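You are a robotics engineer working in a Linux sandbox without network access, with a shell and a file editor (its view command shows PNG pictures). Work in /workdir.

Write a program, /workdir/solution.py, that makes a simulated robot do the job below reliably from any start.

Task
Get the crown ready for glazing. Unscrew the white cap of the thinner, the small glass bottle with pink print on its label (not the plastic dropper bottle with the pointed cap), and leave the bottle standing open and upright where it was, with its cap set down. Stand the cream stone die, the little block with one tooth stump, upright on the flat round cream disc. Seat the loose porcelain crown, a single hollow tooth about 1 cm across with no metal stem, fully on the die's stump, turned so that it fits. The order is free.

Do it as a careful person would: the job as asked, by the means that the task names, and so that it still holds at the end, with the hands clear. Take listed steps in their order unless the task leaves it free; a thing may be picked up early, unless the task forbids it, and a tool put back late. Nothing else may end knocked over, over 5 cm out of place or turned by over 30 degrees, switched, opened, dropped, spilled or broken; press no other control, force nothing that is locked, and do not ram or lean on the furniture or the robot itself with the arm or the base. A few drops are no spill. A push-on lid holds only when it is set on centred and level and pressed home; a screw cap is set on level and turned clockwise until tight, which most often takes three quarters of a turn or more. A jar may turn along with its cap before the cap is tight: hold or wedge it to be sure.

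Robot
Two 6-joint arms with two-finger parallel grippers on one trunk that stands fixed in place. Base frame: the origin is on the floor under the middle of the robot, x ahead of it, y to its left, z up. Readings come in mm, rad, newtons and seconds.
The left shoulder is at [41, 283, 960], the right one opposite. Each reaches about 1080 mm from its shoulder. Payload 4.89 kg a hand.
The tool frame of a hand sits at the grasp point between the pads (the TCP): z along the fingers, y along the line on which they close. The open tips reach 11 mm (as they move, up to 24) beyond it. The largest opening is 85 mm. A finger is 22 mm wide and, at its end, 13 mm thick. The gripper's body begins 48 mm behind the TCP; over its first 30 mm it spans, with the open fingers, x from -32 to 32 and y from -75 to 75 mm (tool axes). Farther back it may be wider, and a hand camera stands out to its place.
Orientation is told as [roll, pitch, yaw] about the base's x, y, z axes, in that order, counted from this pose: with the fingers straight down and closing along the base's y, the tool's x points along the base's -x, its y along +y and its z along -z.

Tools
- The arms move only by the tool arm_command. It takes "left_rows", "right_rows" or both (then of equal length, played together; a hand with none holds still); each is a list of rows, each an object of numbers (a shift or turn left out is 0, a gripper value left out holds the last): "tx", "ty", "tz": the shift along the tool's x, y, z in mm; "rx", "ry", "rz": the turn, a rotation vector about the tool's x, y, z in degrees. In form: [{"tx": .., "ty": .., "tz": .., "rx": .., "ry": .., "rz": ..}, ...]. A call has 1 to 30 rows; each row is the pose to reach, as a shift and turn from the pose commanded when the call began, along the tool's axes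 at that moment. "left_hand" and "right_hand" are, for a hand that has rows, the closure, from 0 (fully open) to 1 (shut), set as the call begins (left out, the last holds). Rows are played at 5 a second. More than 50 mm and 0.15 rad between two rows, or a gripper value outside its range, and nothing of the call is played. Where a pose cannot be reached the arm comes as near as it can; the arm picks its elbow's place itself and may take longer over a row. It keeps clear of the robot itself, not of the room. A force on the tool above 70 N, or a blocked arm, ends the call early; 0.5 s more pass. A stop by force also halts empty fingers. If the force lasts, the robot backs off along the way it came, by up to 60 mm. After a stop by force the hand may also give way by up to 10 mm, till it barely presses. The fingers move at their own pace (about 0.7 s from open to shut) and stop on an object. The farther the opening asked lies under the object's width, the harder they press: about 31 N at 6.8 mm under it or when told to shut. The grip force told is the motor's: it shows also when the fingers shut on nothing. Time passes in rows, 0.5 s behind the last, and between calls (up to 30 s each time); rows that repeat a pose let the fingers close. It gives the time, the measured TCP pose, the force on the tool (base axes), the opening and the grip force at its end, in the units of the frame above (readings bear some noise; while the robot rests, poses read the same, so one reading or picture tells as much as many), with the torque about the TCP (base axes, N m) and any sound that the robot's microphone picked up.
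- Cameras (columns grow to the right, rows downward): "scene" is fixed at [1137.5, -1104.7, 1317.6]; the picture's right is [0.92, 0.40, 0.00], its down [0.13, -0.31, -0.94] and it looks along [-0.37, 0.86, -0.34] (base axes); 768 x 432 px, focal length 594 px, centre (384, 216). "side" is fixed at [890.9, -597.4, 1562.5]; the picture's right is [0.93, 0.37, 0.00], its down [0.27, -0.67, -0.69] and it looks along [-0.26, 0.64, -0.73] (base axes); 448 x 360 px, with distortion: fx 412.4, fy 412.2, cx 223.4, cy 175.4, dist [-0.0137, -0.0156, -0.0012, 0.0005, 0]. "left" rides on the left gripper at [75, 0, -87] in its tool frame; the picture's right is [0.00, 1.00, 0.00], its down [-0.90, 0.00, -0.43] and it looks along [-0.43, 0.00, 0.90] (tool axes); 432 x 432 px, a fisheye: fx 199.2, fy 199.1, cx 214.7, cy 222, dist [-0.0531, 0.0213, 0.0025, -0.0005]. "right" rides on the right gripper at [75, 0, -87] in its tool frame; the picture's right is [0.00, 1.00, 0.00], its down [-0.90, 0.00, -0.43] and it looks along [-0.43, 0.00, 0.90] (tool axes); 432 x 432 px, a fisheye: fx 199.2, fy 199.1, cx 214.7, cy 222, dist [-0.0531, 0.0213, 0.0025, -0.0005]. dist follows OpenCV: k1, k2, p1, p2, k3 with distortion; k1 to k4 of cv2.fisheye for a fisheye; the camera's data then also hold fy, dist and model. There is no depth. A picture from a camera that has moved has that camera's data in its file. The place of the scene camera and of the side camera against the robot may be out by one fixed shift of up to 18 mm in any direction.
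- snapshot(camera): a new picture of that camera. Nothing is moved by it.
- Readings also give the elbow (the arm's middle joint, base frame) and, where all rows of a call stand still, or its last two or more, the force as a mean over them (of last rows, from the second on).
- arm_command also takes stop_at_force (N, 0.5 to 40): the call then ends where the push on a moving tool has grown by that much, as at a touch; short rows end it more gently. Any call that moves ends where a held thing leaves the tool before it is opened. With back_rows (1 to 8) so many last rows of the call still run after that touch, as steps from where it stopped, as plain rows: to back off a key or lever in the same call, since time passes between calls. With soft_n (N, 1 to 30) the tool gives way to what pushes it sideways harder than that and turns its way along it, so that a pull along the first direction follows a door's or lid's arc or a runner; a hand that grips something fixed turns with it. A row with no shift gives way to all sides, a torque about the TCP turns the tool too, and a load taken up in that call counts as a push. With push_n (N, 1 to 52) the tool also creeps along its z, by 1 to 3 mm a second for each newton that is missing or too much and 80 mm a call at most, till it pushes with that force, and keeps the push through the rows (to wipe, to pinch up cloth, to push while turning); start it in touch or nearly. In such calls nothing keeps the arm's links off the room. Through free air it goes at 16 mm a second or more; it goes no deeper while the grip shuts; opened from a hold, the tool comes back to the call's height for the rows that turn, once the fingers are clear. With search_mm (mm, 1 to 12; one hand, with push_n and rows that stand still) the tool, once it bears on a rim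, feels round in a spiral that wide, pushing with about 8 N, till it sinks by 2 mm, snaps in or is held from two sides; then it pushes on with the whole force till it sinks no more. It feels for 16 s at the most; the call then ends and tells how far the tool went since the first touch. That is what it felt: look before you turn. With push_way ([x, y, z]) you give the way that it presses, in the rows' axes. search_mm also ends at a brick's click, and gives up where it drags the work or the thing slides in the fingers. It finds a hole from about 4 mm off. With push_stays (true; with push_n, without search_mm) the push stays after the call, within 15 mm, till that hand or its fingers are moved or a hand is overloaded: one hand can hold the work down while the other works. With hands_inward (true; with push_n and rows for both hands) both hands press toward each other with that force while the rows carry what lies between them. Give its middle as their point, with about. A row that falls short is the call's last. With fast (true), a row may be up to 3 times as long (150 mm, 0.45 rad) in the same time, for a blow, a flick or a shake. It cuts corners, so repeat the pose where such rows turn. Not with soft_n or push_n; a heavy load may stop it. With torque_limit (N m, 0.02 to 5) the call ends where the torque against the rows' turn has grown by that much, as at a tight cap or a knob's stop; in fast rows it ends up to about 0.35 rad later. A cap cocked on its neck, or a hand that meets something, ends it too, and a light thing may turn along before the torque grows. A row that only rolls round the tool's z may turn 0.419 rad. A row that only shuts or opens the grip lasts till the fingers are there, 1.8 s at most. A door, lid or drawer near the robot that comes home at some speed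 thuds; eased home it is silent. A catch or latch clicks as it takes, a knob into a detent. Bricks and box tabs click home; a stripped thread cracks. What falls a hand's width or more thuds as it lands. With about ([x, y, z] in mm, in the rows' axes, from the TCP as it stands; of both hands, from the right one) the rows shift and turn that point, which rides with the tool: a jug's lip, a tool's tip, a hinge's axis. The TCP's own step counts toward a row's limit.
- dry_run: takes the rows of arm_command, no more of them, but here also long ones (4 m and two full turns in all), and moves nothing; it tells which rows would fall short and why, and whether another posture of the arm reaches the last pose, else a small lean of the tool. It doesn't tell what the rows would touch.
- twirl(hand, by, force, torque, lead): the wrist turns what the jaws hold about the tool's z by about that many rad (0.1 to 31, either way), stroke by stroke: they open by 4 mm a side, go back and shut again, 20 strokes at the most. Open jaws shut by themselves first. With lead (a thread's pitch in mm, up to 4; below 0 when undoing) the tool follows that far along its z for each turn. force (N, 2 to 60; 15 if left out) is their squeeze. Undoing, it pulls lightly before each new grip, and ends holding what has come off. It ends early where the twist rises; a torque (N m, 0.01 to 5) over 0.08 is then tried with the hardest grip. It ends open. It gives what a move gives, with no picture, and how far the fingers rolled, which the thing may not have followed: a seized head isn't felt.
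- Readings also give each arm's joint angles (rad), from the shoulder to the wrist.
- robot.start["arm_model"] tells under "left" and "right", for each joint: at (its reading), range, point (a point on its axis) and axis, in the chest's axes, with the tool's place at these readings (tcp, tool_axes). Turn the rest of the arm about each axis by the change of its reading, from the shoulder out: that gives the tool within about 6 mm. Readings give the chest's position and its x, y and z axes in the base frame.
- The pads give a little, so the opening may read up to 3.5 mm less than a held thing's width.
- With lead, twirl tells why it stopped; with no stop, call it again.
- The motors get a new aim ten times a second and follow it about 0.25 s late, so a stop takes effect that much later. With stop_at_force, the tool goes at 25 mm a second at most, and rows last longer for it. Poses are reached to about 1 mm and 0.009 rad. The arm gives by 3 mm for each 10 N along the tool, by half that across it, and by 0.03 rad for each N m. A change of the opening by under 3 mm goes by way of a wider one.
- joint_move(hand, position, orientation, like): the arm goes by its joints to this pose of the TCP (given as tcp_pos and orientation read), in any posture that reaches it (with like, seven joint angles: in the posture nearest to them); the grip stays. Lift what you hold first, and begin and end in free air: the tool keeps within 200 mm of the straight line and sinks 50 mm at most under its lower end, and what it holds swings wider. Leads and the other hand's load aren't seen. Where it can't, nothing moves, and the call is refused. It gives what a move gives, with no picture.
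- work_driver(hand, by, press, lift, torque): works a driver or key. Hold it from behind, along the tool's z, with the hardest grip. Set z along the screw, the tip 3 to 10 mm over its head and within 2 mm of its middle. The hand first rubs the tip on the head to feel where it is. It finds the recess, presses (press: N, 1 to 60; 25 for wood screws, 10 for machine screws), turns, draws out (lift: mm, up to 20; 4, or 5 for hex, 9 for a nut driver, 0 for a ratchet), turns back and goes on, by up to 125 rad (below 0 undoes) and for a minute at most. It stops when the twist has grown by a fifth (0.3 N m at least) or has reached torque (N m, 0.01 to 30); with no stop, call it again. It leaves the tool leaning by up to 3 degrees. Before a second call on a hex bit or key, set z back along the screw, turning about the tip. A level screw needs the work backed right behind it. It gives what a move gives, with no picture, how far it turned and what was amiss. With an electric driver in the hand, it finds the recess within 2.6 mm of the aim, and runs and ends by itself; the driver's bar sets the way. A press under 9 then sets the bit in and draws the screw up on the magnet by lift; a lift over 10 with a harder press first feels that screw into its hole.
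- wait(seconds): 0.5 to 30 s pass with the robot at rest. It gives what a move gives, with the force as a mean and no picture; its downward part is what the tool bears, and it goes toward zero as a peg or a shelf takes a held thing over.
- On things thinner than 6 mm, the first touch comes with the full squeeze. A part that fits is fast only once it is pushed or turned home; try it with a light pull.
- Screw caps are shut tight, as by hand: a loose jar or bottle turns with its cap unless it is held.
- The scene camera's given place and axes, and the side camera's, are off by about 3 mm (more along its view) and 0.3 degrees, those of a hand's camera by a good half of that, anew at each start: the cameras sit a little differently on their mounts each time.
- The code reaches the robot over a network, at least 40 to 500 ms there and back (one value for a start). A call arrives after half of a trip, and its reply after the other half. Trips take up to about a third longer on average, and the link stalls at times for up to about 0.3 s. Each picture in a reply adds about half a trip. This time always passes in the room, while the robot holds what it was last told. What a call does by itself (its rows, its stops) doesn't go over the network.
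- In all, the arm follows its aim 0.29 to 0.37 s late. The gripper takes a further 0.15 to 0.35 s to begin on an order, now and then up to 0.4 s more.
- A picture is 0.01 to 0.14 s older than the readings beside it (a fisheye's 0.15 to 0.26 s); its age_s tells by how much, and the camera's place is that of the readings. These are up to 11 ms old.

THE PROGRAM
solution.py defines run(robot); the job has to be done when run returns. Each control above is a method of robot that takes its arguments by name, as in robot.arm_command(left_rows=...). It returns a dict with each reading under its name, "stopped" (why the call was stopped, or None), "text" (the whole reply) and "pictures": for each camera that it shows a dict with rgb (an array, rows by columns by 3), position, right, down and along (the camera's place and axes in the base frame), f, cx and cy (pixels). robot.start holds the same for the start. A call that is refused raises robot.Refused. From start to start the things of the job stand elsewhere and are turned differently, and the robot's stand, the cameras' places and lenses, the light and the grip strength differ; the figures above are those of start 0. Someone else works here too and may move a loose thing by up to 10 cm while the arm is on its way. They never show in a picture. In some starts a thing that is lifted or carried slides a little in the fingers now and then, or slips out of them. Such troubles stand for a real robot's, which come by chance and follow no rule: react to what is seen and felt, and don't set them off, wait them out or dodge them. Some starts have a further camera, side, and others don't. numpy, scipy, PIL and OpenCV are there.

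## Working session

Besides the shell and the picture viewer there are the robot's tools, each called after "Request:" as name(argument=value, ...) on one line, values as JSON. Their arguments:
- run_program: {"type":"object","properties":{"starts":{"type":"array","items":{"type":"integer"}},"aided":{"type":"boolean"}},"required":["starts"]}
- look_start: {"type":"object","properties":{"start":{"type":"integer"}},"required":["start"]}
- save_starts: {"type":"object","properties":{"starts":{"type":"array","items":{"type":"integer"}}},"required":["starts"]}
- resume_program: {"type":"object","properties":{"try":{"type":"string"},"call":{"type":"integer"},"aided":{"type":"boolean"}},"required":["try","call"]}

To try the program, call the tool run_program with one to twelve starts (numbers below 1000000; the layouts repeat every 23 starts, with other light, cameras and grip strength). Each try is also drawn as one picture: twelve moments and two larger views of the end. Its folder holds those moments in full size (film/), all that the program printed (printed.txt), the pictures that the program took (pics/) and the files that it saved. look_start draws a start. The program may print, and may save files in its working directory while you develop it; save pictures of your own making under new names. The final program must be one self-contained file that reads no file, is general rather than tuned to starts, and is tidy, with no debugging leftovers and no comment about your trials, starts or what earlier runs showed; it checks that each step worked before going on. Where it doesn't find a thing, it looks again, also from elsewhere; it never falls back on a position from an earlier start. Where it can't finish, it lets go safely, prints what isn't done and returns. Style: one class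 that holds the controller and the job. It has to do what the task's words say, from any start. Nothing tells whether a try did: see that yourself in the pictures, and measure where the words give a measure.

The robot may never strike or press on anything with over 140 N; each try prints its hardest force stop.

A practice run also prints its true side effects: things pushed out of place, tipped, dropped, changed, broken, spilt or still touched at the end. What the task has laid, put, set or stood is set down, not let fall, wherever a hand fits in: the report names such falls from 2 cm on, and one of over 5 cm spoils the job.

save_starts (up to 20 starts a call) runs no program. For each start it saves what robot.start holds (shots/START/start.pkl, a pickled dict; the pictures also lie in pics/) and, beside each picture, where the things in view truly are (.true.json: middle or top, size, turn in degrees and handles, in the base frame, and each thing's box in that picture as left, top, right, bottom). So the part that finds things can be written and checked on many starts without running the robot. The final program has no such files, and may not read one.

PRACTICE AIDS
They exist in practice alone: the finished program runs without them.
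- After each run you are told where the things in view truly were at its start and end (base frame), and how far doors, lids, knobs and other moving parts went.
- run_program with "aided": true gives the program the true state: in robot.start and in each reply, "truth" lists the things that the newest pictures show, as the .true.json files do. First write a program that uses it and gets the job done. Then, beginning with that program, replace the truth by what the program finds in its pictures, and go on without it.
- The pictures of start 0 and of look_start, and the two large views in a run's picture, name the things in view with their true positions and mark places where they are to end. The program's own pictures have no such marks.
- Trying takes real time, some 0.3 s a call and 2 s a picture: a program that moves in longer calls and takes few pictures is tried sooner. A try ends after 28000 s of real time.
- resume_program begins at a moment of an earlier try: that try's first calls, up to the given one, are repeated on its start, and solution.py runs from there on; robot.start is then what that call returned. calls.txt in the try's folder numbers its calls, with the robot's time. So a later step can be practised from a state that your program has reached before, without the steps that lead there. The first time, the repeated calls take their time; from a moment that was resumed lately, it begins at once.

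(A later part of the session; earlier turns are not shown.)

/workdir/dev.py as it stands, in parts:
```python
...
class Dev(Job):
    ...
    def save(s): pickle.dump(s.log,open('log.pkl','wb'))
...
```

View /workdir/v/a.png

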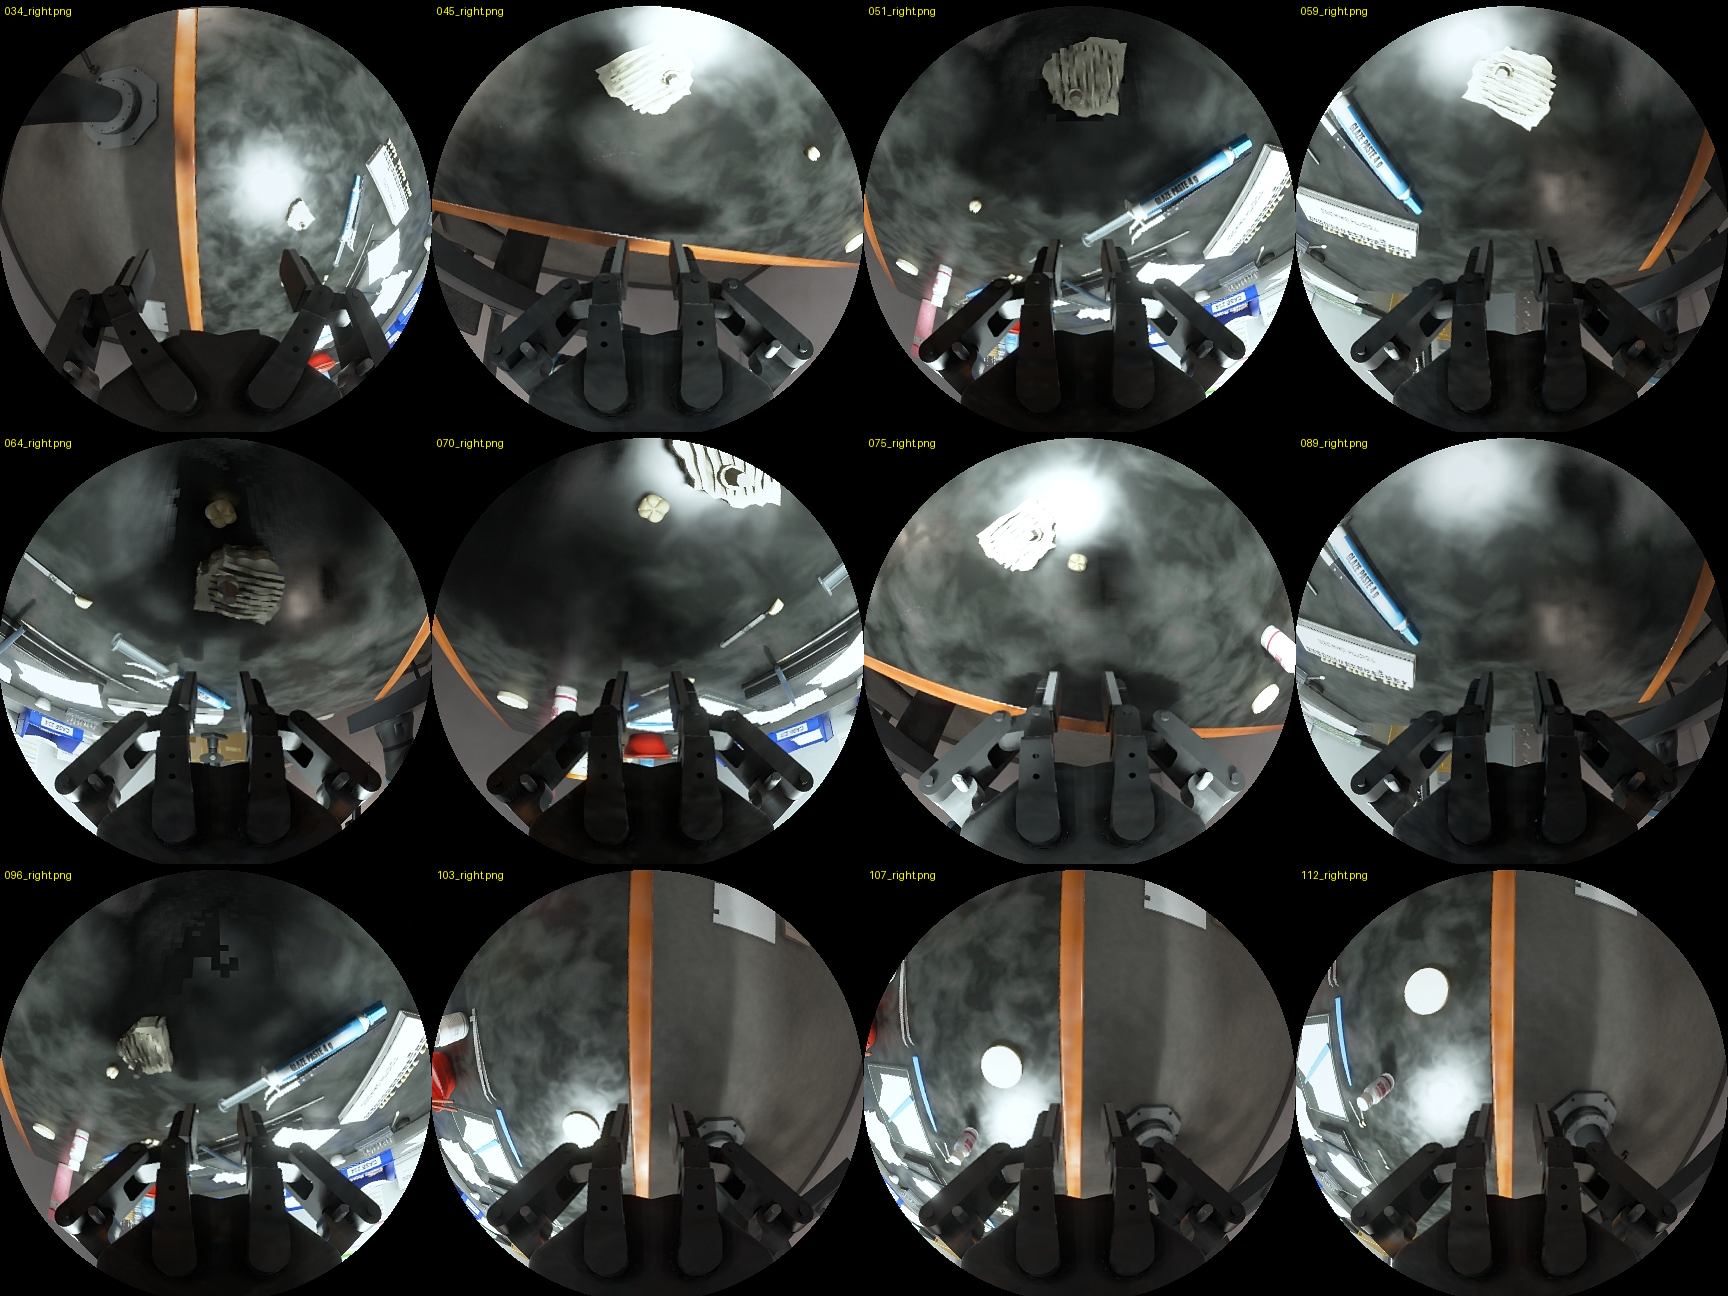

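Request:
run_program(starts=[219,220,221,222,223,224,225,226,227,228,229,230])

```text
start 219: the program ran to its end; ended at 383 s after 195 calls; force stops 0; side effects: none; picture: runs/031_start219/film.png
truly, at the start (base frame, mm): thinner bottle middle [813.0, -64.0, 792.0], turned -45.0 degrees; stone die middle [610.0, 189.0, 773.0], turned -49.0 degrees; flat firing disc middle [747.0, -104.0, 764.0], turned 27.0 degrees; lamp head middle [660.0, 151.0, 1257.0], turned to -0.0 degrees (shut 0.0, open 35.0); lower lamp arm middle [530.0, 513.0, 1046.0], turned to -0.0 degrees (shut 0.0, open 25.0); syringe cap middle [601.0, 268.0, 767.0], turned 137.0 degrees; glaze syringe middle [638.0, 233.0, 767.0], turned 137.0 degrees; shade tab middle [599.0, 346.0, 767.0], turned 5.0 degrees; ceramic-tipped tweezers leaf middle [652.0, 246.0, 767.0], turned to 4.5 degrees (shut 0.0, open 4.0); shade tab middle [608.0, 348.0, 767.0], turned 5.0 degrees; ceramic-tipped tweezers middle [658.0, 245.0, 761.0], turned -45.0 degrees; shade tab middle [617.0, 350.0, 767.0], turned 5.0 degrees; shade tab middle [627.0, 349.0, 767.0], turned 5.0 degrees; shade tab middle [645.0, 353.0, 767.0], turned 5.0 degrees; shade guide middle [671.0, 332.0, 766.0], turned 5.0 degrees; shade tab middle [655.0, 352.0, 767.0], turned 5.0 degrees
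truly, at the end (base frame, mm): thinner bottle middle [814.0, -64.0, 792.0], turned -44.0 degrees; stone die middle [749.0, -103.0, 781.0], turned -71.0 degrees; flat firing disc middle [748.0, -104.0, 764.0], turned 26.0 degrees; porcelain crown middle [750.0, -94.0, 791.0], turned -71.0 degrees; lid middle [740.0, -10.0, 767.0], turned 15.0 degrees; shade tab middle [830.0, 38.0, 762.0], turned 33.0 degrees; lower lamp arm middle [530.0, 513.0, 1046.0], turned to 0.0 degrees (shut 0.0, open 25.0); shade tab middle [840.0, 55.0, 762.0], turned 55.0 degrees; blue spatula middle [918.0, -51.0, 762.0], turned 132.0 degrees; shade tab middle [749.0, 116.0, 762.0], turned 46.0 degrees; paper tissue middle [945.0, 38.0, 768.0]; blue spatula middle [964.0, 37.0, 771.0], turned 71.0 degrees; lamp swivel middle [553.0, 519.0, 813.0], turned to 0.0 degrees (shut 0.0, open 100.0); syringe plunger middle [695.0, 179.0, 767.0], slid to -0.0 (shut 0.0, open 45.0); paper tissue middle [974.0, 44.0, 769.0]; glass slab middle [969.0, 52.0, 763.0], turned -52.0 degrees
truly, parts that move: lamp head turns from 0 (shut) to 35 (open) degrees: -0 at the start, -0 to -0 on the way, -0 at the end; lower lamp arm turns from 0 (shut) to 25 (open) degrees: -0 at the start, -0 to -0 on the way, 0 at the end; ceramic-tipped tweezers leaf turns from 0 (shut) to 4 (open) degrees: 4.5 at the start, 4.5 to 4.5 on the way, 4.5 at the end; lamp swivel turns from 0 (shut) to 100 (open) degrees: -0 at the start, -0 to -0 on the way, 0 at the end; powder jar lid turns from 0 (shut) to 170 (open) degrees: 128 at the start, 128 to 128 on the way, 128 at the end; locking tweezers leaf turns from 0 (shut) to 4 (open) degrees: 4.5 at the start, 4.5 to 4.5 on the way, 4.5 at the end; tweezers slide lock slides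 from 0 (shut) to 80 (open) mm: 0 at the start, 0 to 0 on the way, 0 at the end; syringe plunger slides from 0 (shut) to 45 (open) mm: -0 at the start, -0 to -0 on the way, -0 at the end

start 220: the program ran to its end; ended at 488 s after 237 calls; force stops 0; side effects: none; picture: runs/031_start220/film.png
truly, at the start (base frame, mm): thinner bottle middle [813.0, -64.0, 792.0], turned -45.0 degrees; stone die middle [795.0, -125.0, 773.0], turned -77.0 degrees; flat firing disc middle [948.0, -339.0, 764.0], turned 58.0 degrees; syringe cap middle [601.0, 268.0, 767.0], turned 137.0 degrees; glaze syringe middle [638.0, 233.0, 767.0], turned 137.0 degrees; ceramic-tipped tweezers leaf middle [652.0, 246.0, 767.0], turned to 4.5 degrees (shut 0.0, open 4.0); lamp head middle [660.0, 151.0, 1257.0], turned to -0.0 degrees (shut 0.0, open 35.0); ceramic-tipped tweezers middle [658.0, 245.0, 761.0], turned -45.0 degrees; syringe plunger middle [695.0, 179.0, 767.0], slid to -0.0 (shut 0.0, open 45.0); porcelain crown middle [665.0, 71.0, 765.0], turned -45.0 degrees; shade guide middle [671.0, 332.0, 766.0], turned 5.0 degrees; lower lamp arm middle [530.0, 513.0, 1046.0], turned to -0.0 degrees (shut 0.0, open 25.0); shade tab middle [749.0, 116.0, 762.0], turned 46.0 degrees; thin glaze brush middle [757.0, 212.0, 762.0], turned -47.0 degrees; mixing paper middle [802.0, 262.0, 780.0]; lamp swivel middle [553.0, 519.0, 813.0], turned to -0.0 degrees (shut 0.0, open 100.0)
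truly, at the end (base frame, mm): thinner bottle middle [813.0, -64.0, 792.0], turned -45.0 degrees; stone die middle [947.0, -339.0, 781.0], turned -93.0 degrees; flat firing disc middle [948.0, -340.0, 764.0], turned 58.0 degrees; lid middle [741.0, -52.0, 767.0], turned 14.0 degrees; lower lamp arm middle [530.0, 513.0, 1046.0], turned to -0.0 degrees (shut 0.0, open 25.0); shade tab middle [830.0, 38.0, 762.0], turned 33.0 degrees; shade tab middle [840.0, 55.0, 762.0], turned 55.0 degrees; blue spatula middle [918.0, -51.0, 762.0], turned 132.0 degrees; shade tab middle [749.0, 116.0, 762.0], turned 46.0 degrees; paper tissue middle [945.0, 38.0, 768.0]; blue spatula middle [964.0, 37.0, 771.0], turned 71.0 degrees; lamp swivel middle [553.0, 519.0, 813.0], turned to -0.0 degrees (shut 0.0, open 100.0); syringe plunger middle [695.0, 179.0, 767.0], slid to -0.0 (shut 0.0, open 45.0); porcelain crown middle [951.0, -331.0, 791.0], turned -93.0 degrees; paper tissue middle [974.0, 44.0, 769.0]; glass slab middle [969.0, 52.0, 763.0], turned -52.0 degrees
truly, parts that move: ceramic-tipped tweezers leaf turns from 0 (shut) to 4 (open) degrees: 4.5 at the start, 4.5 to 4.5 on the way, 4.5 at the end; lamp head turns from 0 (shut) to 35 (open) degrees: -0 at the start, -0 to -0 on the way, -0 at the end; syringe plunger slides from 0 (shut) to 45 (open) mm: -0 at the start, -0 to -0 on the way, -0 at the end; lower lamp arm turns from 0 (shut) to 25 (open) degrees: -0 at the start, -0 to -0 on the way, -0 at the end; lamp swivel turns from 0 (shut) to 100 (open) degrees: -0 at the start, -0 to -0 on the way, -0 at the end; powder jar lid turns from 0 (shut) to 170 (open) degrees: 128 at the start, 128 to 128 on the way, 128 at the end; tweezers slide lock slides from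 0 (shut) to 80 (open) mm: 0 at the start, 0 to 0 on the way, 0 at the end; locking tweezers leaf turns from 0 (shut) to 4 (open) degrees: 4.5 at the start, 4.5 to 4.5 on the way, 4.5 at the end

start 221: the program ran to its end; ended at 419 s after 196 calls; force stops 0; side effects: none; picture: runs/031_start221/film.png
truly, at the start (base frame, mm): thinner bottle middle [849.0, -28.0, 792.0], turned -45.0 degrees; stone die middle [635.0, -6.0, 773.0], turned -32.0 degrees; flat firing disc middle [730.0, -106.0, 764.0], turned -14.0 degrees; syringe cap middle [636.0, 303.0, 767.0], turned 137.0 degrees; glaze syringe middle [673.0, 268.0, 767.0], turned 137.0 degrees; ceramic-tipped tweezers leaf middle [688.0, 281.0, 767.0], turned to 4.5 degrees (shut 0.0, open 4.0); lamp head middle [695.0, 186.0, 1257.0], turned to -0.0 degrees (shut 0.0, open 35.0); ceramic-tipped tweezers middle [693.0, 281.0, 761.0], turned -45.0 degrees; porcelain crown middle [700.0, 106.0, 765.0], turned -45.0 degrees; syringe plunger middle [730.0, 214.0, 767.0], slid to -0.0 (shut 0.0, open 45.0); shade tab middle [634.0, 382.0, 767.0], turned 6.0 degrees; shade tab middle [643.0, 384.0, 767.0], turned 6.0 degrees; shade tab middle [652.0, 386.0, 767.0], turned 6.0 degrees; shade tab middle [662.0, 385.0, 767.0], turned 6.0 degrees; shade guide middle [706.0, 367.0, 766.0], turned 6.0 degrees; shade tab middle [681.0, 389.0, 767.0], turned 6.0 degrees
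truly, at the end (base frame, mm): thinner bottle middle [849.0, -27.0, 792.0], turned -44.0 degrees; stone die middle [729.0, -107.0, 781.0], turned -33.0 degrees; flat firing disc middle [731.0, -106.0, 764.0], turned -14.0 degrees; porcelain crown middle [724.0, -99.0, 791.0], turned -34.0 degrees; lid middle [752.0, 6.0, 767.0], turned -17.0 degrees; shade tab middle [866.0, 74.0, 762.0], turned 33.0 degrees; shade tab middle [876.0, 91.0, 762.0], turned 55.0 degrees; blue spatula middle [954.0, -15.0, 762.0], turned 132.0 degrees; shade tab middle [784.0, 152.0, 762.0], turned 46.0 degrees; lower lamp arm middle [565.0, 549.0, 1046.0], turned to -0.0 degrees (shut 0.0, open 25.0); paper tissue middle [981.0, 74.0, 768.0]; blue spatula middle [999.0, 73.0, 771.0], turned 71.0 degrees; syringe plunger middle [730.0, 214.0, 767.0], slid to -0.0 (shut 0.0, open 45.0); paper tissue middle [1009.0, 80.0, 769.0]; glass slab middle [1004.0, 88.0, 763.0], turned -52.0 degrees; stain brush middle [887.0, 220.0, 783.0], turned 31.0 degrees
truly, parts that move: ceramic-tipped tweezers leaf turns from 0 (shut) to 4 (open) degrees: 4.5 at the start, 4.5 to 4.5 on the way, 4.5 at the end; lamp head turns from 0 (shut) to 35 (open) degrees: -0 at the start, -0 to -0 on the way, -0 at the end; syringe plunger slides from 0 (shut) to 45 (open) mm: -0 at the start, -0 to -0 on the way, -0 at the end; lower lamp arm turns from 0 (shut) to 25 (open) degrees: -0 at the start, -0 to -0 on the way, -0 at the end; lamp swivel turns from 0 (shut) to 100 (open) degrees: -0 at the start, -0 to -0 on the way, -0 at the end; locking tweezers leaf turns from 0 (shut) to 4 (open) degrees: 4.5 at the start, 4.5 to 4.5 on the way, 4.5 at the end; powder jar lid turns from 0 (shut) to 170 (open)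 degrees: 128 at the start, 128 to 128 on the way, 128 at the end; tweezers slide lock slides from 0 (shut) to 80 (open) mm: 0 at the start, 0 to 0 on the way, 0 at the end

start 222: the program ran to its end; ended at 391 s after 206 calls; force stops 0; side effects: none; picture: runs/031_start222/film.png
truly, at the start (base frame, mm): thinner bottle middle [813.0, -63.0, 792.0], turned -45.0 degrees; stone die middle [703.0, -47.0, 773.0], turned -31.0 degrees; flat firing disc middle [867.0, -270.0, 764.0], turned -47.0 degrees; syringe cap middle [601.0, 268.0, 767.0], turned 137.0 degrees; glaze syringe middle [638.0, 233.0, 767.0], turned 137.0 degrees; ceramic-tipped tweezers leaf middle [652.0, 246.0, 767.0], turned to 4.5 degrees (shut 0.0, open 4.0); ceramic-tipped tweezers middle [658.0, 245.0, 761.0], turned -45.0 degrees; syringe plunger middle [695.0, 179.0, 767.0], slid to -0.0 (shut 0.0, open 45.0); lamp head middle [660.0, 151.0, 1257.0], turned to -0.0 degrees (shut 0.0, open 35.0); shade guide middle [671.0, 332.0, 766.0], turned 6.0 degrees; lower lamp arm middle [530.0, 513.0, 1046.0], turned to -0.0 degrees (shut 0.0, open 25.0); porcelain crown middle [665.0, 71.0, 765.0], turned -45.0 degrees; thin glaze brush middle [757.0, 212.0, 762.0], turned -47.0 degrees; shade tab middle [748.0, 116.0, 762.0], turned 46.0 degrees; mixing paper middle [802.0, 262.0, 780.0]; lamp swivel middle [553.0, 520.0, 813.0], turned to -0.0 degrees (shut 0.0, open 100.0)
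truly, at the end (base frame, mm): thinner bottle middle [813.0, -63.0, 792.0], turned -44.0 degrees; stone die middle [865.0, -269.0, 781.0], turned -34.0 degrees; flat firing disc middle [867.0, -270.0, 764.0], turned -47.0 degrees; lid middle [739.0, -51.0, 767.0], turned 14.0 degrees; porcelain crown middle [860.0, -261.0, 791.0], turned -35.0 degrees; lower lamp arm middle [530.0, 513.0, 1046.0], turned to -0.0 degrees (shut 0.0, open 25.0); shade tab middle [830.0, 38.0, 762.0], turned 33.0 degrees; shade tab middle [840.0, 55.0, 762.0], turned 55.0 degrees; blue spatula middle [918.0, -50.0, 762.0], turned 132.0 degrees; shade tab middle [748.0, 116.0, 762.0], turned 46.0 degrees; paper tissue middle [945.0, 38.0, 768.0]; blue spatula middle [964.0, 38.0, 771.0], turned 71.0 degrees; lamp swivel middle [553.0, 520.0, 813.0], turned to -0.0 degrees (shut 0.0, open 100.0); syringe plunger middle [695.0, 179.0, 767.0], slid to -0.0 (shut 0.0, open 45.0); paper tissue middle [974.0, 45.0, 769.0]; glass slab middle [969.0, 53.0, 763.0], turned -52.0 degrees
truly, parts that move: ceramic-tipped tweezers leaf turns from 0 (shut) to 4 (open) degrees: 4.5 at the start, 4.5 to 4.5 on the way, 4.5 at the end; syringe plunger slides from 0 (shut) to 45 (open) mm: -0 at the start, -0 to -0 on the way, -0 at the end; lamp head turns from 0 (shut) to 35 (open) degrees: -0 at the start, -0 to -0 on the way, -0 at the end; lower lamp arm turns from 0 (shut) to 25 (open) degrees: -0 at the start, -0 to -0 on the way, -0 at the end; lamp swivel turns from 0 (shut) to 100 (open) degrees: -0 at the start, -0 to -0 on the way, -0 at the end; powder jar lid turns from 0 (shut) to 170 (open) degrees: 128 at the start, 128 to 128 on the way, 128 at the end; locking tweezers leaf turns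 from 0 (shut) to 4 (open) degrees: 4.5 at the start, 4.5 to 4.5 on the way, 4.5 at the end; tweezers slide lock slides from 0 (shut) to 80 (open) mm: 0 at the start, 0 to 0 on the way, 0 at the end

start 223: the program ran to its end; ended at 426 s after 209 calls; force stops 0; side effects: none; picture: runs/031_start223/film.png
truly, at the start (base frame, mm): thinner bottle middle [884.0, -64.0, 792.0], turned -45.0 degrees; stone die middle [717.0, -2.0, 773.0], turned 45.0 degrees; flat firing disc middle [916.0, -178.0, 764.0], turned 30.0 degrees; lamp head middle [730.0, 151.0, 1257.0], turned to -0.0 degrees (shut 0.0, open 35.0); syringe cap middle [672.0, 268.0, 767.0], turned 137.0 degrees; lower lamp arm middle [601.0, 513.0, 1046.0], turned to -0.0 degrees (shut 0.0, open 25.0); glaze syringe middle [709.0, 233.0, 767.0], turned 137.0 degrees; ceramic-tipped tweezers leaf middle [723.0, 246.0, 767.0], turned to 4.5 degrees (shut 0.0, open 4.0); ceramic-tipped tweezers middle [729.0, 245.0, 761.0], turned -45.0 degrees; syringe plunger middle [766.0, 179.0, 767.0], slid to -0.0 (shut 0.0, open 45.0); porcelain crown middle [735.0, 71.0, 765.0], turned -45.0 degrees; shade guide middle [742.0, 332.0, 766.0], turned 5.0 degrees; shade tab middle [819.0, 116.0, 762.0], turned 46.0 degrees; thin glaze brush middle [827.0, 212.0, 762.0], turned -47.0 degrees; lamp swivel middle [624.0, 519.0, 813.0], turned to -0.0 degrees (shut 0.0, open 100.0); mixing paper middle [873.0, 262.0, 780.0]
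truly, at the end (base frame, mm): thinner bottle middle [885.0, -63.0, 792.0], turned -44.0 degrees; stone die middle [915.0, -178.0, 781.0], turned 26.0 degrees; flat firing disc middle [916.0, -178.0, 764.0], turned 30.0 degrees; lid middle [812.0, -137.0, 767.0], turned -22.0 degrees; porcelain crown middle [906.0, -179.0, 791.0], turned 25.0 degrees; shade tab middle [901.0, 38.0, 762.0], turned 33.0 degrees; shade tab middle [911.0, 55.0, 762.0], turned 55.0 degrees; blue spatula middle [989.0, -51.0, 762.0], turned 132.0 degrees; shade tab middle [819.0, 116.0, 762.0], turned 46.0 degrees; lower lamp arm middle [601.0, 513.0, 1046.0], turned to -0.0 degrees (shut 0.0, open 25.0); paper tissue middle [1016.0, 38.0, 768.0]; blue spatula middle [1035.0, 37.0, 771.0], turned 71.0 degrees; syringe plunger middle [766.0, 179.0, 767.0], slid to -0.0 (shut 0.0, open 45.0); paper tissue middle [1045.0, 44.0, 769.0]; glass slab middle [1039.0, 52.0, 763.0], turned -52.0 degrees; stain brush middle [923.0, 185.0, 783.0], turned 31.0 degrees
truly, parts that move: lamp head turns from 0 (shut) to 35 (open) degrees: -0 at the start, -0 to -0 on the way, -0 at the end; lower lamp arm turns from 0 (shut) to 25 (open) degrees: -0 at the start, -0 to -0 on the way, -0 at the end; ceramic-tipped tweezers leaf turns from 0 (shut) to 4 (open) degrees: 4.5 at the start, 4.5 to 4.5 on the way, 4.5 at the end; syringe plunger slides from 0 (shut) to 45 (open) mm: -0 at the start, -0 to -0 on the way, -0 at the end; lamp swivel turns from 0 (shut) to 100 (open) degrees: -0 at the start, -0 to -0 on the way, -0 at the end; locking tweezers leaf turns from 0 (shut) to 4 (open) degrees: 4.5 at the start, 4.5 to 4.5 on the way, 4.5 at the end; powder jar lid turns from 0 (shut) to 170 (open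) degrees: 128 at the start, 128 to 128 on the way, 128 at the end; tweezers slide lock slides from 0 (shut) to 80 (open) mm: 0 at the start, 0 to 0 on the way, 0 at the end

start 224: the program ran to its end; ended at 418 s after 189 calls; force stops 0; side effects: none; picture: runs/031_start224/film.png
truly, at the start (base frame, mm): thinner bottle middle [849.0, -28.0, 792.0], turned -45.0 degrees; stone die middle [569.0, 159.0, 773.0], turned 84.0 degrees; flat firing disc middle [912.0, -156.0, 764.0], turned 154.0 degrees; lamp head middle [695.0, 186.0, 1257.0], turned to -0.0 degrees (shut 0.0, open 35.0); upper lamp arm middle [620.0, 404.0, 1281.0], turned to -0.0 degrees (shut 0.0, open 45.0); lower lamp arm middle [565.0, 548.0, 1046.0], turned to -0.0 degrees (shut 0.0, open 25.0); lamp button middle [712.0, 146.0, 1302.0], slid to -0.0 (shut 0.0, open 3.0); syringe cap middle [636.0, 303.0, 767.0], turned 137.0 degrees; glaze syringe middle [673.0, 268.0, 767.0], turned 137.0 degrees; lid middle [849.0, -28.0, 820.0], turned -45.0 degrees; ceramic-tipped tweezers leaf middle [688.0, 281.0, 767.0], turned to 4.5 degrees (shut 0.0, open 4.0); ceramic-tipped tweezers middle [694.0, 280.0, 761.0], turned -45.0 degrees; shade guide middle [706.0, 367.0, 766.0], turned 5.0 degrees; syringe plunger middle [730.0, 214.0, 767.0], slid to -0.0 (shut 0.0, open 45.0); porcelain crown middle [700.0, 106.0, 765.0], turned -45.0 degrees; lamp swivel middle [589.0, 555.0, 813.0], turned to -0.0 degrees (shut 0.0, open 100.0)
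truly, at the end (base frame, mm): thinner bottle middle [849.0, -28.0, 792.0], turned -44.0 degrees; stone die middle [913.0, -157.0, 781.0], turned 107.0 degrees; flat firing disc middle [912.0, -156.0, 764.0], turned 154.0 degrees; lid middle [754.0, -36.0, 767.0], turned -15.0 degrees; porcelain crown middle [912.0, -166.0, 791.0], turned 107.0 degrees; shade tab middle [866.0, 73.0, 762.0], turned 33.0 degrees; shade tab middle [876.0, 90.0, 762.0], turned 55.0 degrees; blue spatula middle [954.0, -15.0, 762.0], turned 132.0 degrees; shade tab middle [784.0, 152.0, 762.0], turned 46.0 degrees; lower lamp arm middle [565.0, 548.0, 1046.0], turned to -0.0 degrees (shut 0.0, open 25.0); paper tissue middle [981.0, 73.0, 768.0]; blue spatula middle [999.0, 73.0, 771.0], turned 71.0 degrees; syringe plunger middle [730.0, 214.0, 767.0], slid to -0.0 (shut 0.0, open 45.0); paper tissue middle [1009.0, 79.0, 769.0]; glass slab middle [1004.0, 88.0, 763.0], turned -52.0 degrees; stain brush middle [887.0, 220.0, 783.0], turned 31.0 degrees
truly, parts that move: lamp head turns from 0 (shut) to 35 (open) degrees: -0 at the start, -0 to -0 on the way, -0 at the end; upper lamp arm turns from 0 (shut) to 45 (open) degrees: -0 at the start, -0 to -0 on the way, -0 at the end; lower lamp arm turns from 0 (shut) to 25 (open) degrees: -0 at the start, -0 to -0 on the way, -0 at the end; lamp button slides from 0 (shut) to 3 (open) mm: -0 at the start, -0 to -0 on the way, -0 at the end; ceramic-tipped tweezers leaf turns from 0 (shut) to 4 (open) degrees: 4.5 at the start, 4.5 to 4.5 on the way, 4.5 at the end; syringe plunger slides from 0 (shut) to 45 (open) mm: -0 at the start, -0 to -0 on the way, -0 at the end; lamp swivel turns from 0 (shut) to 100 (open) degrees: -0 at the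 start, -0 to -0 on the way, -0 at the end; locking tweezers leaf turns from 0 (shut) to 4 (open) degrees: 4.5 at the start, 4.5 to 4.5 on the way, 4.5 at the end

start 225: the program ran to its end; ended at 368 s after 199 calls; force stops 0; side effects: none; picture: runs/031_start225/film.png
truly, at the start (base frame, mm): thinner bottle middle [778.0, -28.0, 792.0], turned -45.0 degrees; stone die middle [661.0, -66.0, 773.0], turned -127.0 degrees; flat firing disc middle [812.0, -198.0, 764.0], turned -80.0 degrees; lamp head middle [624.0, 186.0, 1257.0], turned to -0.0 degrees (shut 0.0, open 35.0); lamp button middle [641.0, 147.0, 1302.0], slid to -0.0 (shut 0.0, open 3.0); lower lamp arm middle [494.0, 549.0, 1046.0], turned to -0.0 degrees (shut 0.0, open 25.0); syringe cap middle [566.0, 303.0, 767.0], turned 137.0 degrees; glaze syringe middle [602.0, 268.0, 767.0], turned 137.0 degrees; porcelain crown middle [629.0, 106.0, 765.0], turned -45.0 degrees; ceramic-tipped tweezers leaf middle [617.0, 281.0, 767.0], turned to 4.5 degrees (shut 0.0, open 4.0); ceramic-tipped tweezers middle [623.0, 281.0, 761.0], turned -45.0 degrees; syringe plunger middle [660.0, 214.0, 767.0], slid to -0.0 (shut 0.0, open 45.0); lid middle [778.0, -28.0, 820.0], turned -45.0 degrees; shade guide middle [636.0, 367.0, 766.0], turned 6.0 degrees; shade tab middle [713.0, 152.0, 762.0], turned 46.0 degrees; thin glaze brush middle [721.0, 248.0, 762.0], turned -47.0 degrees
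truly, at the end (base frame, mm): thinner bottle middle [779.0, -28.0, 792.0], turned -44.0 degrees; stone die middle [812.0, -195.0, 781.0], turned -113.0 degrees; flat firing disc middle [811.0, -198.0, 764.0], turned -80.0 degrees; lid middle [703.0, -17.0, 767.0], turned 16.0 degrees; porcelain crown middle [819.0, -189.0, 791.0], turned -113.0 degrees; lower lamp arm middle [494.0, 549.0, 1046.0], turned to -0.0 degrees (shut 0.0, open 25.0); shade tab middle [795.0, 74.0, 762.0], turned 33.0 degrees; shade tab middle [805.0, 91.0, 762.0], turned 55.0 degrees; blue spatula middle [883.0, -15.0, 762.0], turned 132.0 degrees; shade tab middle [713.0, 152.0, 762.0], turned 46.0 degrees; paper tissue middle [910.0, 74.0, 768.0]; lamp swivel middle [518.0, 555.0, 813.0], turned to -0.0 degrees (shut 0.0, open 100.0); blue spatula middle [928.0, 73.0, 771.0], turned 71.0 degrees; syringe plunger middle [660.0, 214.0, 767.0], slid to -0.0 (shut 0.0, open 45.0); paper tissue middle [939.0, 80.0, 769.0]; glass slab middle [933.0, 88.0, 763.0], turned -52.0 degrees
truly, parts that move: lamp head turns from 0 (shut) to 35 (open) degrees: -0 at the start, -0 to -0 on the way, -0 at the end; lamp button slides from 0 (shut) to 3 (open) mm: -0 at the start, -0 to -0 on the way, -0 at the end; lower lamp arm turns from 0 (shut) to 25 (open) degrees: -0 at the start, -0 to -0 on the way, -0 at the end; ceramic-tipped tweezers leaf turns from 0 (shut) to 4 (open) degrees: 4.5 at the start, 4.5 to 4.5 on the way, 4.5 at the end; syringe plunger slides from 0 (shut) to 45 (open) mm: -0 at the start, -0 to -0 on the way, -0 at the end; lamp swivel turns from 0 (shut) to 100 (open) degrees: -0 at the start, -0 to -0 on the way, -0 at the end; powder jar lid turns from 0 (shut) to 170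 (open) degrees: 128 at the start, 128 to 128 on the way, 128 at the end; tweezers slide lock slides from 0 (shut) to 80 (open) mm: 0 at the start, 0 to 0 on the way, 0 at the end

start 226: the program ran to its end; ended at 461 s after 262 calls; force stops 0; side effects: none; picture: runs/031_start226/film.png
truly, at the start (base frame, mm): thinner bottle middle [849.0, -28.0, 792.0], turned -45.0 degrees; stone die middle [666.0, -56.0, 773.0], turned 68.0 degrees; flat firing disc middle [775.0, -55.0, 764.0], turned 42.0 degrees; lamp head middle [695.0, 186.0, 1257.0], turned to -0.0 degrees (shut 0.0, open 35.0); lower lamp arm middle [565.0, 549.0, 1046.0], turned to -0.0 degrees (shut 0.0, open 25.0); syringe cap middle [636.0, 303.0, 767.0], turned 137.0 degrees; glaze syringe middle [673.0, 268.0, 767.0], turned 137.0 degrees; ceramic-tipped tweezers leaf middle [688.0, 281.0, 767.0], turned to 4.5 degrees (shut 0.0, open 4.0); lid middle [849.0, -28.0, 820.0], turned -45.0 degrees; ceramic-tipped tweezers middle [693.0, 281.0, 761.0], turned -45.0 degrees; syringe plunger middle [730.0, 214.0, 767.0], slid to -0.0 (shut 0.0, open 45.0); shade guide middle [706.0, 367.0, 766.0], turned 6.0 degrees; porcelain crown middle [700.0, 106.0, 765.0], turned -45.0 degrees; lamp swivel middle [589.0, 555.0, 813.0], turned to -0.0 degrees (shut 0.0, open 100.0); thin glaze brush middle [792.0, 248.0, 762.0], turned -47.0 degrees; shade tab middle [784.0, 152.0, 762.0], turned 46.0 degrees
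truly, at the end (base frame, mm): thinner bottle middle [849.0, -29.0, 792.0], turned -46.0 degrees; stone die middle [775.0, -56.0, 781.0], turned 87.0 degrees; flat firing disc middle [775.0, -55.0, 764.0], turned 42.0 degrees; porcelain crown middle [771.0, -64.0, 791.0], turned 88.0 degrees; lid middle [816.0, -145.0, 767.0], turned -22.0 degrees; shade tab middle [866.0, 74.0, 762.0], turned 33.0 degrees; shade tab middle [876.0, 91.0, 762.0], turned 55.0 degrees; blue spatula middle [954.0, -15.0, 762.0], turned 132.0 degrees; shade tab middle [784.0, 152.0, 762.0], turned 46.0 degrees; lower lamp arm middle [565.0, 549.0, 1046.0], turned to -0.0 degrees (shut 0.0, open 25.0); paper tissue middle [981.0, 74.0, 768.0]; blue spatula middle [999.0, 73.0, 771.0], turned 71.0 degrees; syringe plunger middle [730.0, 214.0, 767.0], slid to -0.0 (shut 0.0, open 45.0); paper tissue middle [1009.0, 80.0, 769.0]; glass slab middle [1004.0, 88.0, 763.0], turned -52.0 degrees; stain brush middle [887.0, 220.0, 783.0], turned 31.0 degrees
truly, parts that move: lamp head turns from 0 (shut) to 35 (open) degrees: -0 at the start, -0 to -0 on the way, -0 at the end; lower lamp arm turns from 0 (shut) to 25 (open) degrees: -0 at the start, -0 to -0 on the way, -0 at the end; ceramic-tipped tweezers leaf turns from 0 (shut) to 4 (open) degrees: 4.5 at the start, 4.5 to 4.5 on the way, 4.5 at the end; syringe plunger slides from 0 (shut) to 45 (open) mm: -0 at the start, -0 to -0 on the way, -0 at the end; lamp swivel turns from 0 (shut) to 100 (open) degrees: -0 at the start, -0 to -0 on the way, -0 at the end; locking tweezers leaf turns from 0 (shut) to 4 (open) degrees: 4.5 at the start, 4.5 to 4.5 on the way, 4.5 at the end; powder jar lid turns from 0 (shut) to 170 (open) degrees: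 128 at the start, 128 to 128 on the way, 128 at the end; tweezers slide lock slides from 0 (shut) to 80 (open) mm: 0 at the start, 0 to 0 on the way, 0 at the end

start 227: the program ran to its end; ended at 487 s after 274 calls; force stops 0; side effects: none; picture: runs/031_start227/film.png
truly, at the start (base frame, mm): thinner bottle middle [884.0, 7.0, 792.0], turned -45.0 degrees; stone die middle [643.0, 121.0, 773.0], turned -49.0 degrees; flat firing disc middle [759.0, -11.0, 764.0], turned 93.0 degrees; lower lamp arm middle [601.0, 584.0, 1046.0], turned to -0.0 degrees (shut 0.0, open 25.0); glaze syringe middle [709.0, 303.0, 767.0], turned 137.0 degrees; ceramic-tipped tweezers leaf middle [723.0, 316.0, 767.0], turned to 4.5 degrees (shut 0.0, open 4.0); ceramic-tipped tweezers middle [729.0, 316.0, 761.0], turned -45.0 degrees; shade guide middle [742.0, 402.0, 766.0], turned 5.0 degrees; upper lamp arm middle [655.0, 439.0, 1281.0], turned to -0.0 degrees (shut 0.0, open 45.0); lamp head middle [730.0, 221.0, 1257.0], turned to -0.0 degrees (shut 0.0, open 35.0); syringe plunger middle [766.0, 249.0, 767.0], slid to -0.0 (shut 0.0, open 45.0); shade tab middle [754.0, 425.0, 767.0], turned 5.0 degrees; lamp swivel middle [624.0, 590.0, 813.0], turned to -0.0 degrees (shut 0.0, open 100.0); porcelain crown middle [735.0, 141.0, 765.0], turned -45.0 degrees; shade tab middle [782.0, 428.0, 767.0], turned 5.0 degrees; thin glaze brush middle [827.0, 283.0, 762.0], turned -47.0 degrees
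truly, at the end (base frame, mm): thinner bottle middle [884.0, 6.0, 792.0], turned -45.0 degrees; stone die middle [804.0, -94.0, 781.0], turned -74.0 degrees; flat firing disc middle [806.0, -96.0, 764.0], turned 84.0 degrees; porcelain crown middle [806.0, -85.0, 791.0], turned -75.0 degrees; lid middle [768.0, -25.0, 767.0], turned -4.0 degrees; shade tab middle [901.0, 109.0, 762.0], turned 33.0 degrees; shade tab middle [911.0, 126.0, 762.0], turned 55.0 degrees; blue spatula middle [989.0, 20.0, 762.0], turned 132.0 degrees; shade tab middle [819.0, 187.0, 762.0], turned 46.0 degrees; paper tissue middle [1016.0, 109.0, 768.0]; blue spatula middle [1035.0, 108.0, 771.0], turned 71.0 degrees; syringe plunger middle [766.0, 249.0, 767.0], slid to -0.0 (shut 0.0, open 45.0); paper tissue middle [1045.0, 115.0, 769.0]; glass slab middle [1039.0, 123.0, 763.0], turned -52.0 degrees; lower lamp arm middle [601.0, 584.0, 1046.0], turned to -0.0 degrees (shut 0.0, open 25.0); stain brush middle [923.0, 255.0, 783.0], turned 31.0 degrees
truly, parts that move: lower lamp arm turns from 0 (shut) to 25 (open) degrees: -0 at the start, -0 to -0 on the way, -0 at the end; ceramic-tipped tweezers leaf turns from 0 (shut) to 4 (open) degrees: 4.5 at the start, 4.5 to 4.5 on the way, 4.5 at the end; upper lamp arm turns from 0 (shut) to 45 (open) degrees: -0 at the start, -0 to -0 on the way, -0 at the end; lamp head turns from 0 (shut) to 35 (open) degrees: -0 at the start, -0 to -0 on the way, -0 at the end; syringe plunger slides from 0 (shut) to 45 (open) mm: -0 at the start, -0 to -0 on the way, -0 at the end; lamp swivel turns from 0 (shut) to 100 (open) degrees: -0 at the start, -0 to -0 on the way, -0 at the end; powder jar lid turns from 0 (shut) to 170 (open) degrees: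 128 at the start, 128 to 128 on the way, 128 at the end; locking tweezers leaf turns from 0 (shut) to 4 (open) degrees: 4.5 at the start, 4.5 to 4.5 on the way, 4.5 at the end

start 228: the program ran to its end; ended at 452 s after 204 calls; force stops 0; side effects: none; picture: runs/031_start228/film.png
truly, at the start (base frame, mm): thinner bottle middle [884.0, -63.0, 792.0], turned -45.0 degrees; stone die middle [745.0, 18.0, 773.0], turned 69.0 degrees; flat firing disc middle [844.0, -238.0, 764.0], turned 88.0 degrees; lamp head middle [730.0, 151.0, 1257.0], turned to -0.0 degrees (shut 0.0, open 35.0); lamp button middle [747.0, 111.0, 1302.0], slid to -0.0 (shut 0.0, open 3.0); lower lamp arm middle [600.0, 513.0, 1046.0], turned to -0.0 degrees (shut 0.0, open 25.0); syringe cap middle [672.0, 268.0, 767.0], turned 137.0 degrees; glaze syringe middle [709.0, 233.0, 767.0], turned 137.0 degrees; ceramic-tipped tweezers leaf middle [723.0, 246.0, 767.0], turned to 4.5 degrees (shut 0.0, open 4.0); ceramic-tipped tweezers middle [729.0, 245.0, 761.0], turned -45.0 degrees; shade tab middle [669.0, 347.0, 767.0], turned 6.0 degrees; shade tab middle [679.0, 349.0, 767.0], turned 6.0 degrees; syringe plunger middle [766.0, 179.0, 767.0], slid to -0.0 (shut 0.0, open 45.0); shade tab middle [688.0, 351.0, 767.0], turned 6.0 degrees; shade tab middle [697.0, 349.0, 767.0], turned 6.0 degrees; shade guide middle [742.0, 332.0, 766.0], turned 6.0 degrees
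truly, at the end (base frame, mm): thinner bottle middle [885.0, -63.0, 792.0], turned -45.0 degrees; stone die middle [845.0, -240.0, 781.0], turned 87.0 degrees; flat firing disc middle [844.0, -238.0, 764.0], turned 88.0 degrees; lid middle [810.0, -134.0, 767.0], turned -19.0 degrees; porcelain crown middle [841.0, -248.0, 791.0], turned 87.0 degrees; shade tab middle [901.0, 38.0, 762.0], turned 33.0 degrees; shade tab middle [911.0, 55.0, 762.0], turned 55.0 degrees; blue spatula middle [989.0, -50.0, 762.0], turned 132.0 degrees; shade tab middle [819.0, 116.0, 762.0], turned 46.0 degrees; lower lamp arm middle [600.0, 513.0, 1046.0], turned to -0.0 degrees (shut 0.0, open 25.0); paper tissue middle [1016.0, 38.0, 768.0]; blue spatula middle [1034.0, 38.0, 771.0], turned 71.0 degrees; syringe plunger middle [766.0, 179.0, 767.0], slid to -0.0 (shut 0.0, open 45.0); paper tissue middle [1045.0, 45.0, 769.0]; glass slab middle [1039.0, 53.0, 763.0], turned -52.0 degrees; stain brush middle [923.0, 185.0, 783.0], turned 31.0 degrees
truly, parts that move: lamp head turns from 0 (shut) to 35 (open) degrees: -0 at the start, -0 to -0 on the way, -0 at the end; lamp button slides from 0 (shut) to 3 (open) mm: -0 at the start, -0 to -0 on the way, -0 at the end; lower lamp arm turns from 0 (shut) to 25 (open) degrees: -0 at the start, -0 to -0 on the way, -0 at the end; ceramic-tipped tweezers leaf turns from 0 (shut) to 4 (open) degrees: 4.5 at the start, 4.5 to 4.5 on the way, 4.5 at the end; syringe plunger slides from 0 (shut) to 45 (open) mm: -0 at the start, -0 to -0 on the way, -0 at the end; lamp swivel turns from 0 (shut) to 100 (open) degrees: -0 at the start, -0 to -0 on the way, -0 at the end; locking tweezers leaf turns from 0 (shut) to 4 (open) degrees: 4.5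 at the start, 4.5 to 4.5 on the way, 4.5 at the end; tweezers slide lock slides from 0 (shut) to 80 (open) mm: 0 at the start, 0 to 0 on the way, 0 at the end

start 229: the program ran to its end; ended at 456 s after 220 calls; force stops 0; side effects: none; picture: runs/031_start229/film.png
truly, at the start (base frame, mm): thinner bottle middle [849.0, 42.0, 792.0], turned -45.0 degrees; stone die middle [584.0, 282.0, 773.0], turned 141.0 degrees; flat firing disc middle [875.0, -182.0, 764.0], turned -60.0 degrees; syringe cap middle [636.0, 374.0, 767.0], turned 137.0 degrees; lamp head middle [695.0, 257.0, 1257.0], turned to -0.0 degrees (shut 0.0, open 35.0); glaze syringe middle [673.0, 339.0, 767.0], turned 137.0 degrees; porcelain crown middle [700.0, 177.0, 765.0], turned -45.0 degrees; ceramic-tipped tweezers leaf middle [688.0, 352.0, 767.0], turned to 4.5 degrees (shut 0.0, open 4.0); ceramic-tipped tweezers middle [694.0, 351.0, 761.0], turned -45.0 degrees; syringe plunger middle [730.0, 285.0, 767.0], slid to -0.0 (shut 0.0, open 45.0); shade tab middle [784.0, 222.0, 762.0], turned 46.0 degrees; shade guide middle [706.0, 438.0, 766.0], turned 5.0 degrees; thin glaze brush middle [792.0, 318.0, 762.0], turned -47.0 degrees; lower lamp arm middle [565.0, 619.0, 1046.0], turned to -0.0 degrees (shut 0.0, open 25.0); mixing paper middle [837.0, 368.0, 780.0]; lid middle [849.0, 42.0, 820.0], turned -45.0 degrees
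truly, at the end (base frame, mm): thinner bottle middle [849.0, 42.0, 792.0], turned -44.0 degrees; stone die middle [875.0, -182.0, 781.0], turned 126.0 degrees; flat firing disc middle [875.0, -182.0, 764.0], turned -60.0 degrees; lid middle [755.0, -8.0, 767.0], turned -22.0 degrees; porcelain crown middle [877.0, -191.0, 791.0], turned 127.0 degrees; shade tab middle [866.0, 144.0, 762.0], turned 33.0 degrees; shade tab middle [876.0, 161.0, 762.0], turned 55.0 degrees; blue spatula middle [954.0, 56.0, 762.0], turned 132.0 degrees; shade tab middle [784.0, 222.0, 762.0], turned 46.0 degrees; paper tissue middle [981.0, 144.0, 768.0]; blue spatula middle [999.0, 144.0, 771.0], turned 71.0 degrees; syringe plunger middle [730.0, 285.0, 767.0], slid to -0.0 (shut 0.0, open 45.0); paper tissue middle [1009.0, 150.0, 769.0]; glass slab middle [1004.0, 158.0, 763.0], turned -52.0 degrees; lower lamp arm middle [565.0, 619.0, 1046.0], turned to -0.0 degrees (shut 0.0, open 25.0); stain brush middle [887.0, 291.0, 783.0], turned 31.0 degrees
truly, parts that move: lamp head turns from 0 (shut) to 35 (open) degrees: -0 at the start, -0 to -0 on the way, -0 at the end; ceramic-tipped tweezers leaf turns from 0 (shut) to 4 (open) degrees: 4.5 at the start, 4.5 to 4.5 on the way, 4.5 at the end; syringe plunger slides from 0 (shut) to 45 (open) mm: -0 at the start, -0 to -0 on the way, -0 at the end; lower lamp arm turns from 0 (shut) to 25 (open) degrees: -0 at the start, -0 to -0 on the way, -0 at the end; lamp swivel turns from 0 (shut) to 100 (open) degrees: -0 at the start, -0 to -0 on the way, -0 at the end; locking tweezers leaf turns from 0 (shut) to 4 (open) degrees: 4.5 at the start, 4.5 to 4.5 on the way, 4.5 at the end; tweezers slide lock slides from 0 (shut) to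 80 (open) mm: 0 at the start, 0 to 0 on the way, 0 at the end; powder jar lid turns from 0 (shut) to 170 (open) degrees: 128 at the start, 128 to 128 on the way, 128 at the end

start 230: the program ran to its end; ended at 393 s after 201 calls; force stops 0; side effects: none; picture: runs/031_start230/film.png
truly, at the start (base frame, mm): thinner bottle middle [813.0, -64.0, 792.0], turned -45.0 degrees; stone die middle [629.0, -91.0, 773.0], turned -129.0 degrees; flat firing disc middle [936.0, -177.0, 764.0], turned -27.0 degrees; glaze syringe middle [638.0, 233.0, 767.0], turned 137.0 degrees; ceramic-tipped tweezers leaf middle [652.0, 246.0, 767.0], turned to 4.5 degrees (shut 0.0, open 4.0); lamp head middle [660.0, 151.0, 1257.0], turned to -0.0 degrees (shut 0.0, open 35.0); ceramic-tipped tweezers middle [658.0, 245.0, 761.0], turned -45.0 degrees; porcelain crown middle [665.0, 71.0, 765.0], turned -45.0 degrees; syringe plunger middle [695.0, 179.0, 767.0], slid to -0.0 (shut 0.0, open 45.0); shade tab middle [749.0, 116.0, 762.0], turned 46.0 degrees; shade guide middle [671.0, 332.0, 766.0], turned 5.0 degrees; thin glaze brush middle [757.0, 212.0, 762.0], turned -47.0 degrees; lower lamp arm middle [530.0, 513.0, 1046.0], turned to -0.0 degrees (shut 0.0, open 25.0); mixing paper middle [802.0, 262.0, 780.0]; palette lid middle [833.0, 222.0, 773.0], turned -48.0 degrees; stain brush middle [852.0, 185.0, 783.0], turned 31.0 degrees
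truly, at the end (base frame, mm): thinner bottle middle [812.0, -64.0, 792.0], turned -46.0 degrees; stone die middle [936.0, -176.0, 781.0], turned -153.0 degrees; flat firing disc middle [936.0, -177.0, 764.0], turned -27.0 degrees; lid middle [741.0, -52.0, 767.0], turned 13.0 degrees; shade tab middle [830.0, 38.0, 762.0], turned 33.0 degrees; lower lamp arm middle [530.0, 513.0, 1046.0], turned to -0.0 degrees (shut 0.0, open 25.0); shade tab middle [840.0, 55.0, 762.0], turned 55.0 degrees; blue spatula middle [918.0, -51.0, 762.0], turned 132.0 degrees; porcelain crown middle [945.0, -176.0, 791.0], turned -152.0 degrees; shade tab middle [749.0, 116.0, 762.0], turned 46.0 degrees; paper tissue middle [945.0, 38.0, 768.0]; blue spatula middle [964.0, 37.0, 771.0], turned 71.0 degrees; lamp swivel middle [553.0, 519.0, 813.0], turned to -0.0 degrees (shut 0.0, open 100.0); syringe plunger middle [695.0, 179.0, 767.0], slid to -0.0 (shut 0.0, open 45.0); paper tissue middle [974.0, 44.0, 769.0]; glass slab middle [969.0, 52.0, 763.0], turned -52.0 degrees
truly, parts that move: ceramic-tipped tweezers leaf turns from 0 (shut) to 4 (open) degrees: 4.5 at the start, 4.5 to 4.5 on the way, 4.5 at the end; lamp head turns from 0 (shut) to 35 (open) degrees: -0 at the start, -0 to -0 on the way, -0 at the end; syringe plunger slides from 0 (shut) to 45 (open) mm: -0 at the start, -0 to -0 on the way, -0 at the end; lower lamp arm turns from 0 (shut) to 25 (open) degrees: -0 at the start, -0 to -0 on the way, -0 at the end; lamp swivel turns from 0 (shut) to 100 (open) degrees: -0 at the start, -0 to -0 on the way, -0 at the end; powder jar lid turns from 0 (shut) to 170 (open) degrees: 128 at the start, 128 to 128 on the way, 128 at the end; tweezers slide lock slides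 from 0 (shut) to 80 (open) mm: 0 at the start, 0 to 0 on the way, 0 at the end; locking tweezers leaf turns from 0 (shut) to 4 (open) degrees: 4.5 at the start, 4.5 to 4.5 on the way, 4.5 at the end
```

```bash
cd /workdir && cmp job.py solution.py && cmp solution.py runs/031_start230/solution.py && echo same; for d in runs/030_* runs/031_*; do [ -s $d/printed.txt ] && echo "$d: $(cat $d/printed.txt)"; done; python - <<'E'
from PIL import Image, ImageDraw
import glob
ds=sorted(glob.glob('runs/031_*'))
W=Image.new('RGB',(440*4,400*3))
for i,d in enumerate(ds):
    f=sorted(glob.glob(d+'/pics/*right.png'))[-1]
    im=Image.open(f).convert('RGB').crop((50,10,325,260)).resize((440,400),Image.LANCZOS); ImageDraw.Draw(im).text((5,5),d.split('_')[-1],fill='yellow'); W.paste(im,(440*(i%4),400*(i//4)))
W.save('v/a.png')
E
```

```text
same
runs/030_start207: seat_crown: the die is no longer seen where it was
runs/030_start209: seat_crown: the fingers met something on their way to the crown
runs/030_start214: stand_die: the disc is no longer seen where it was
```

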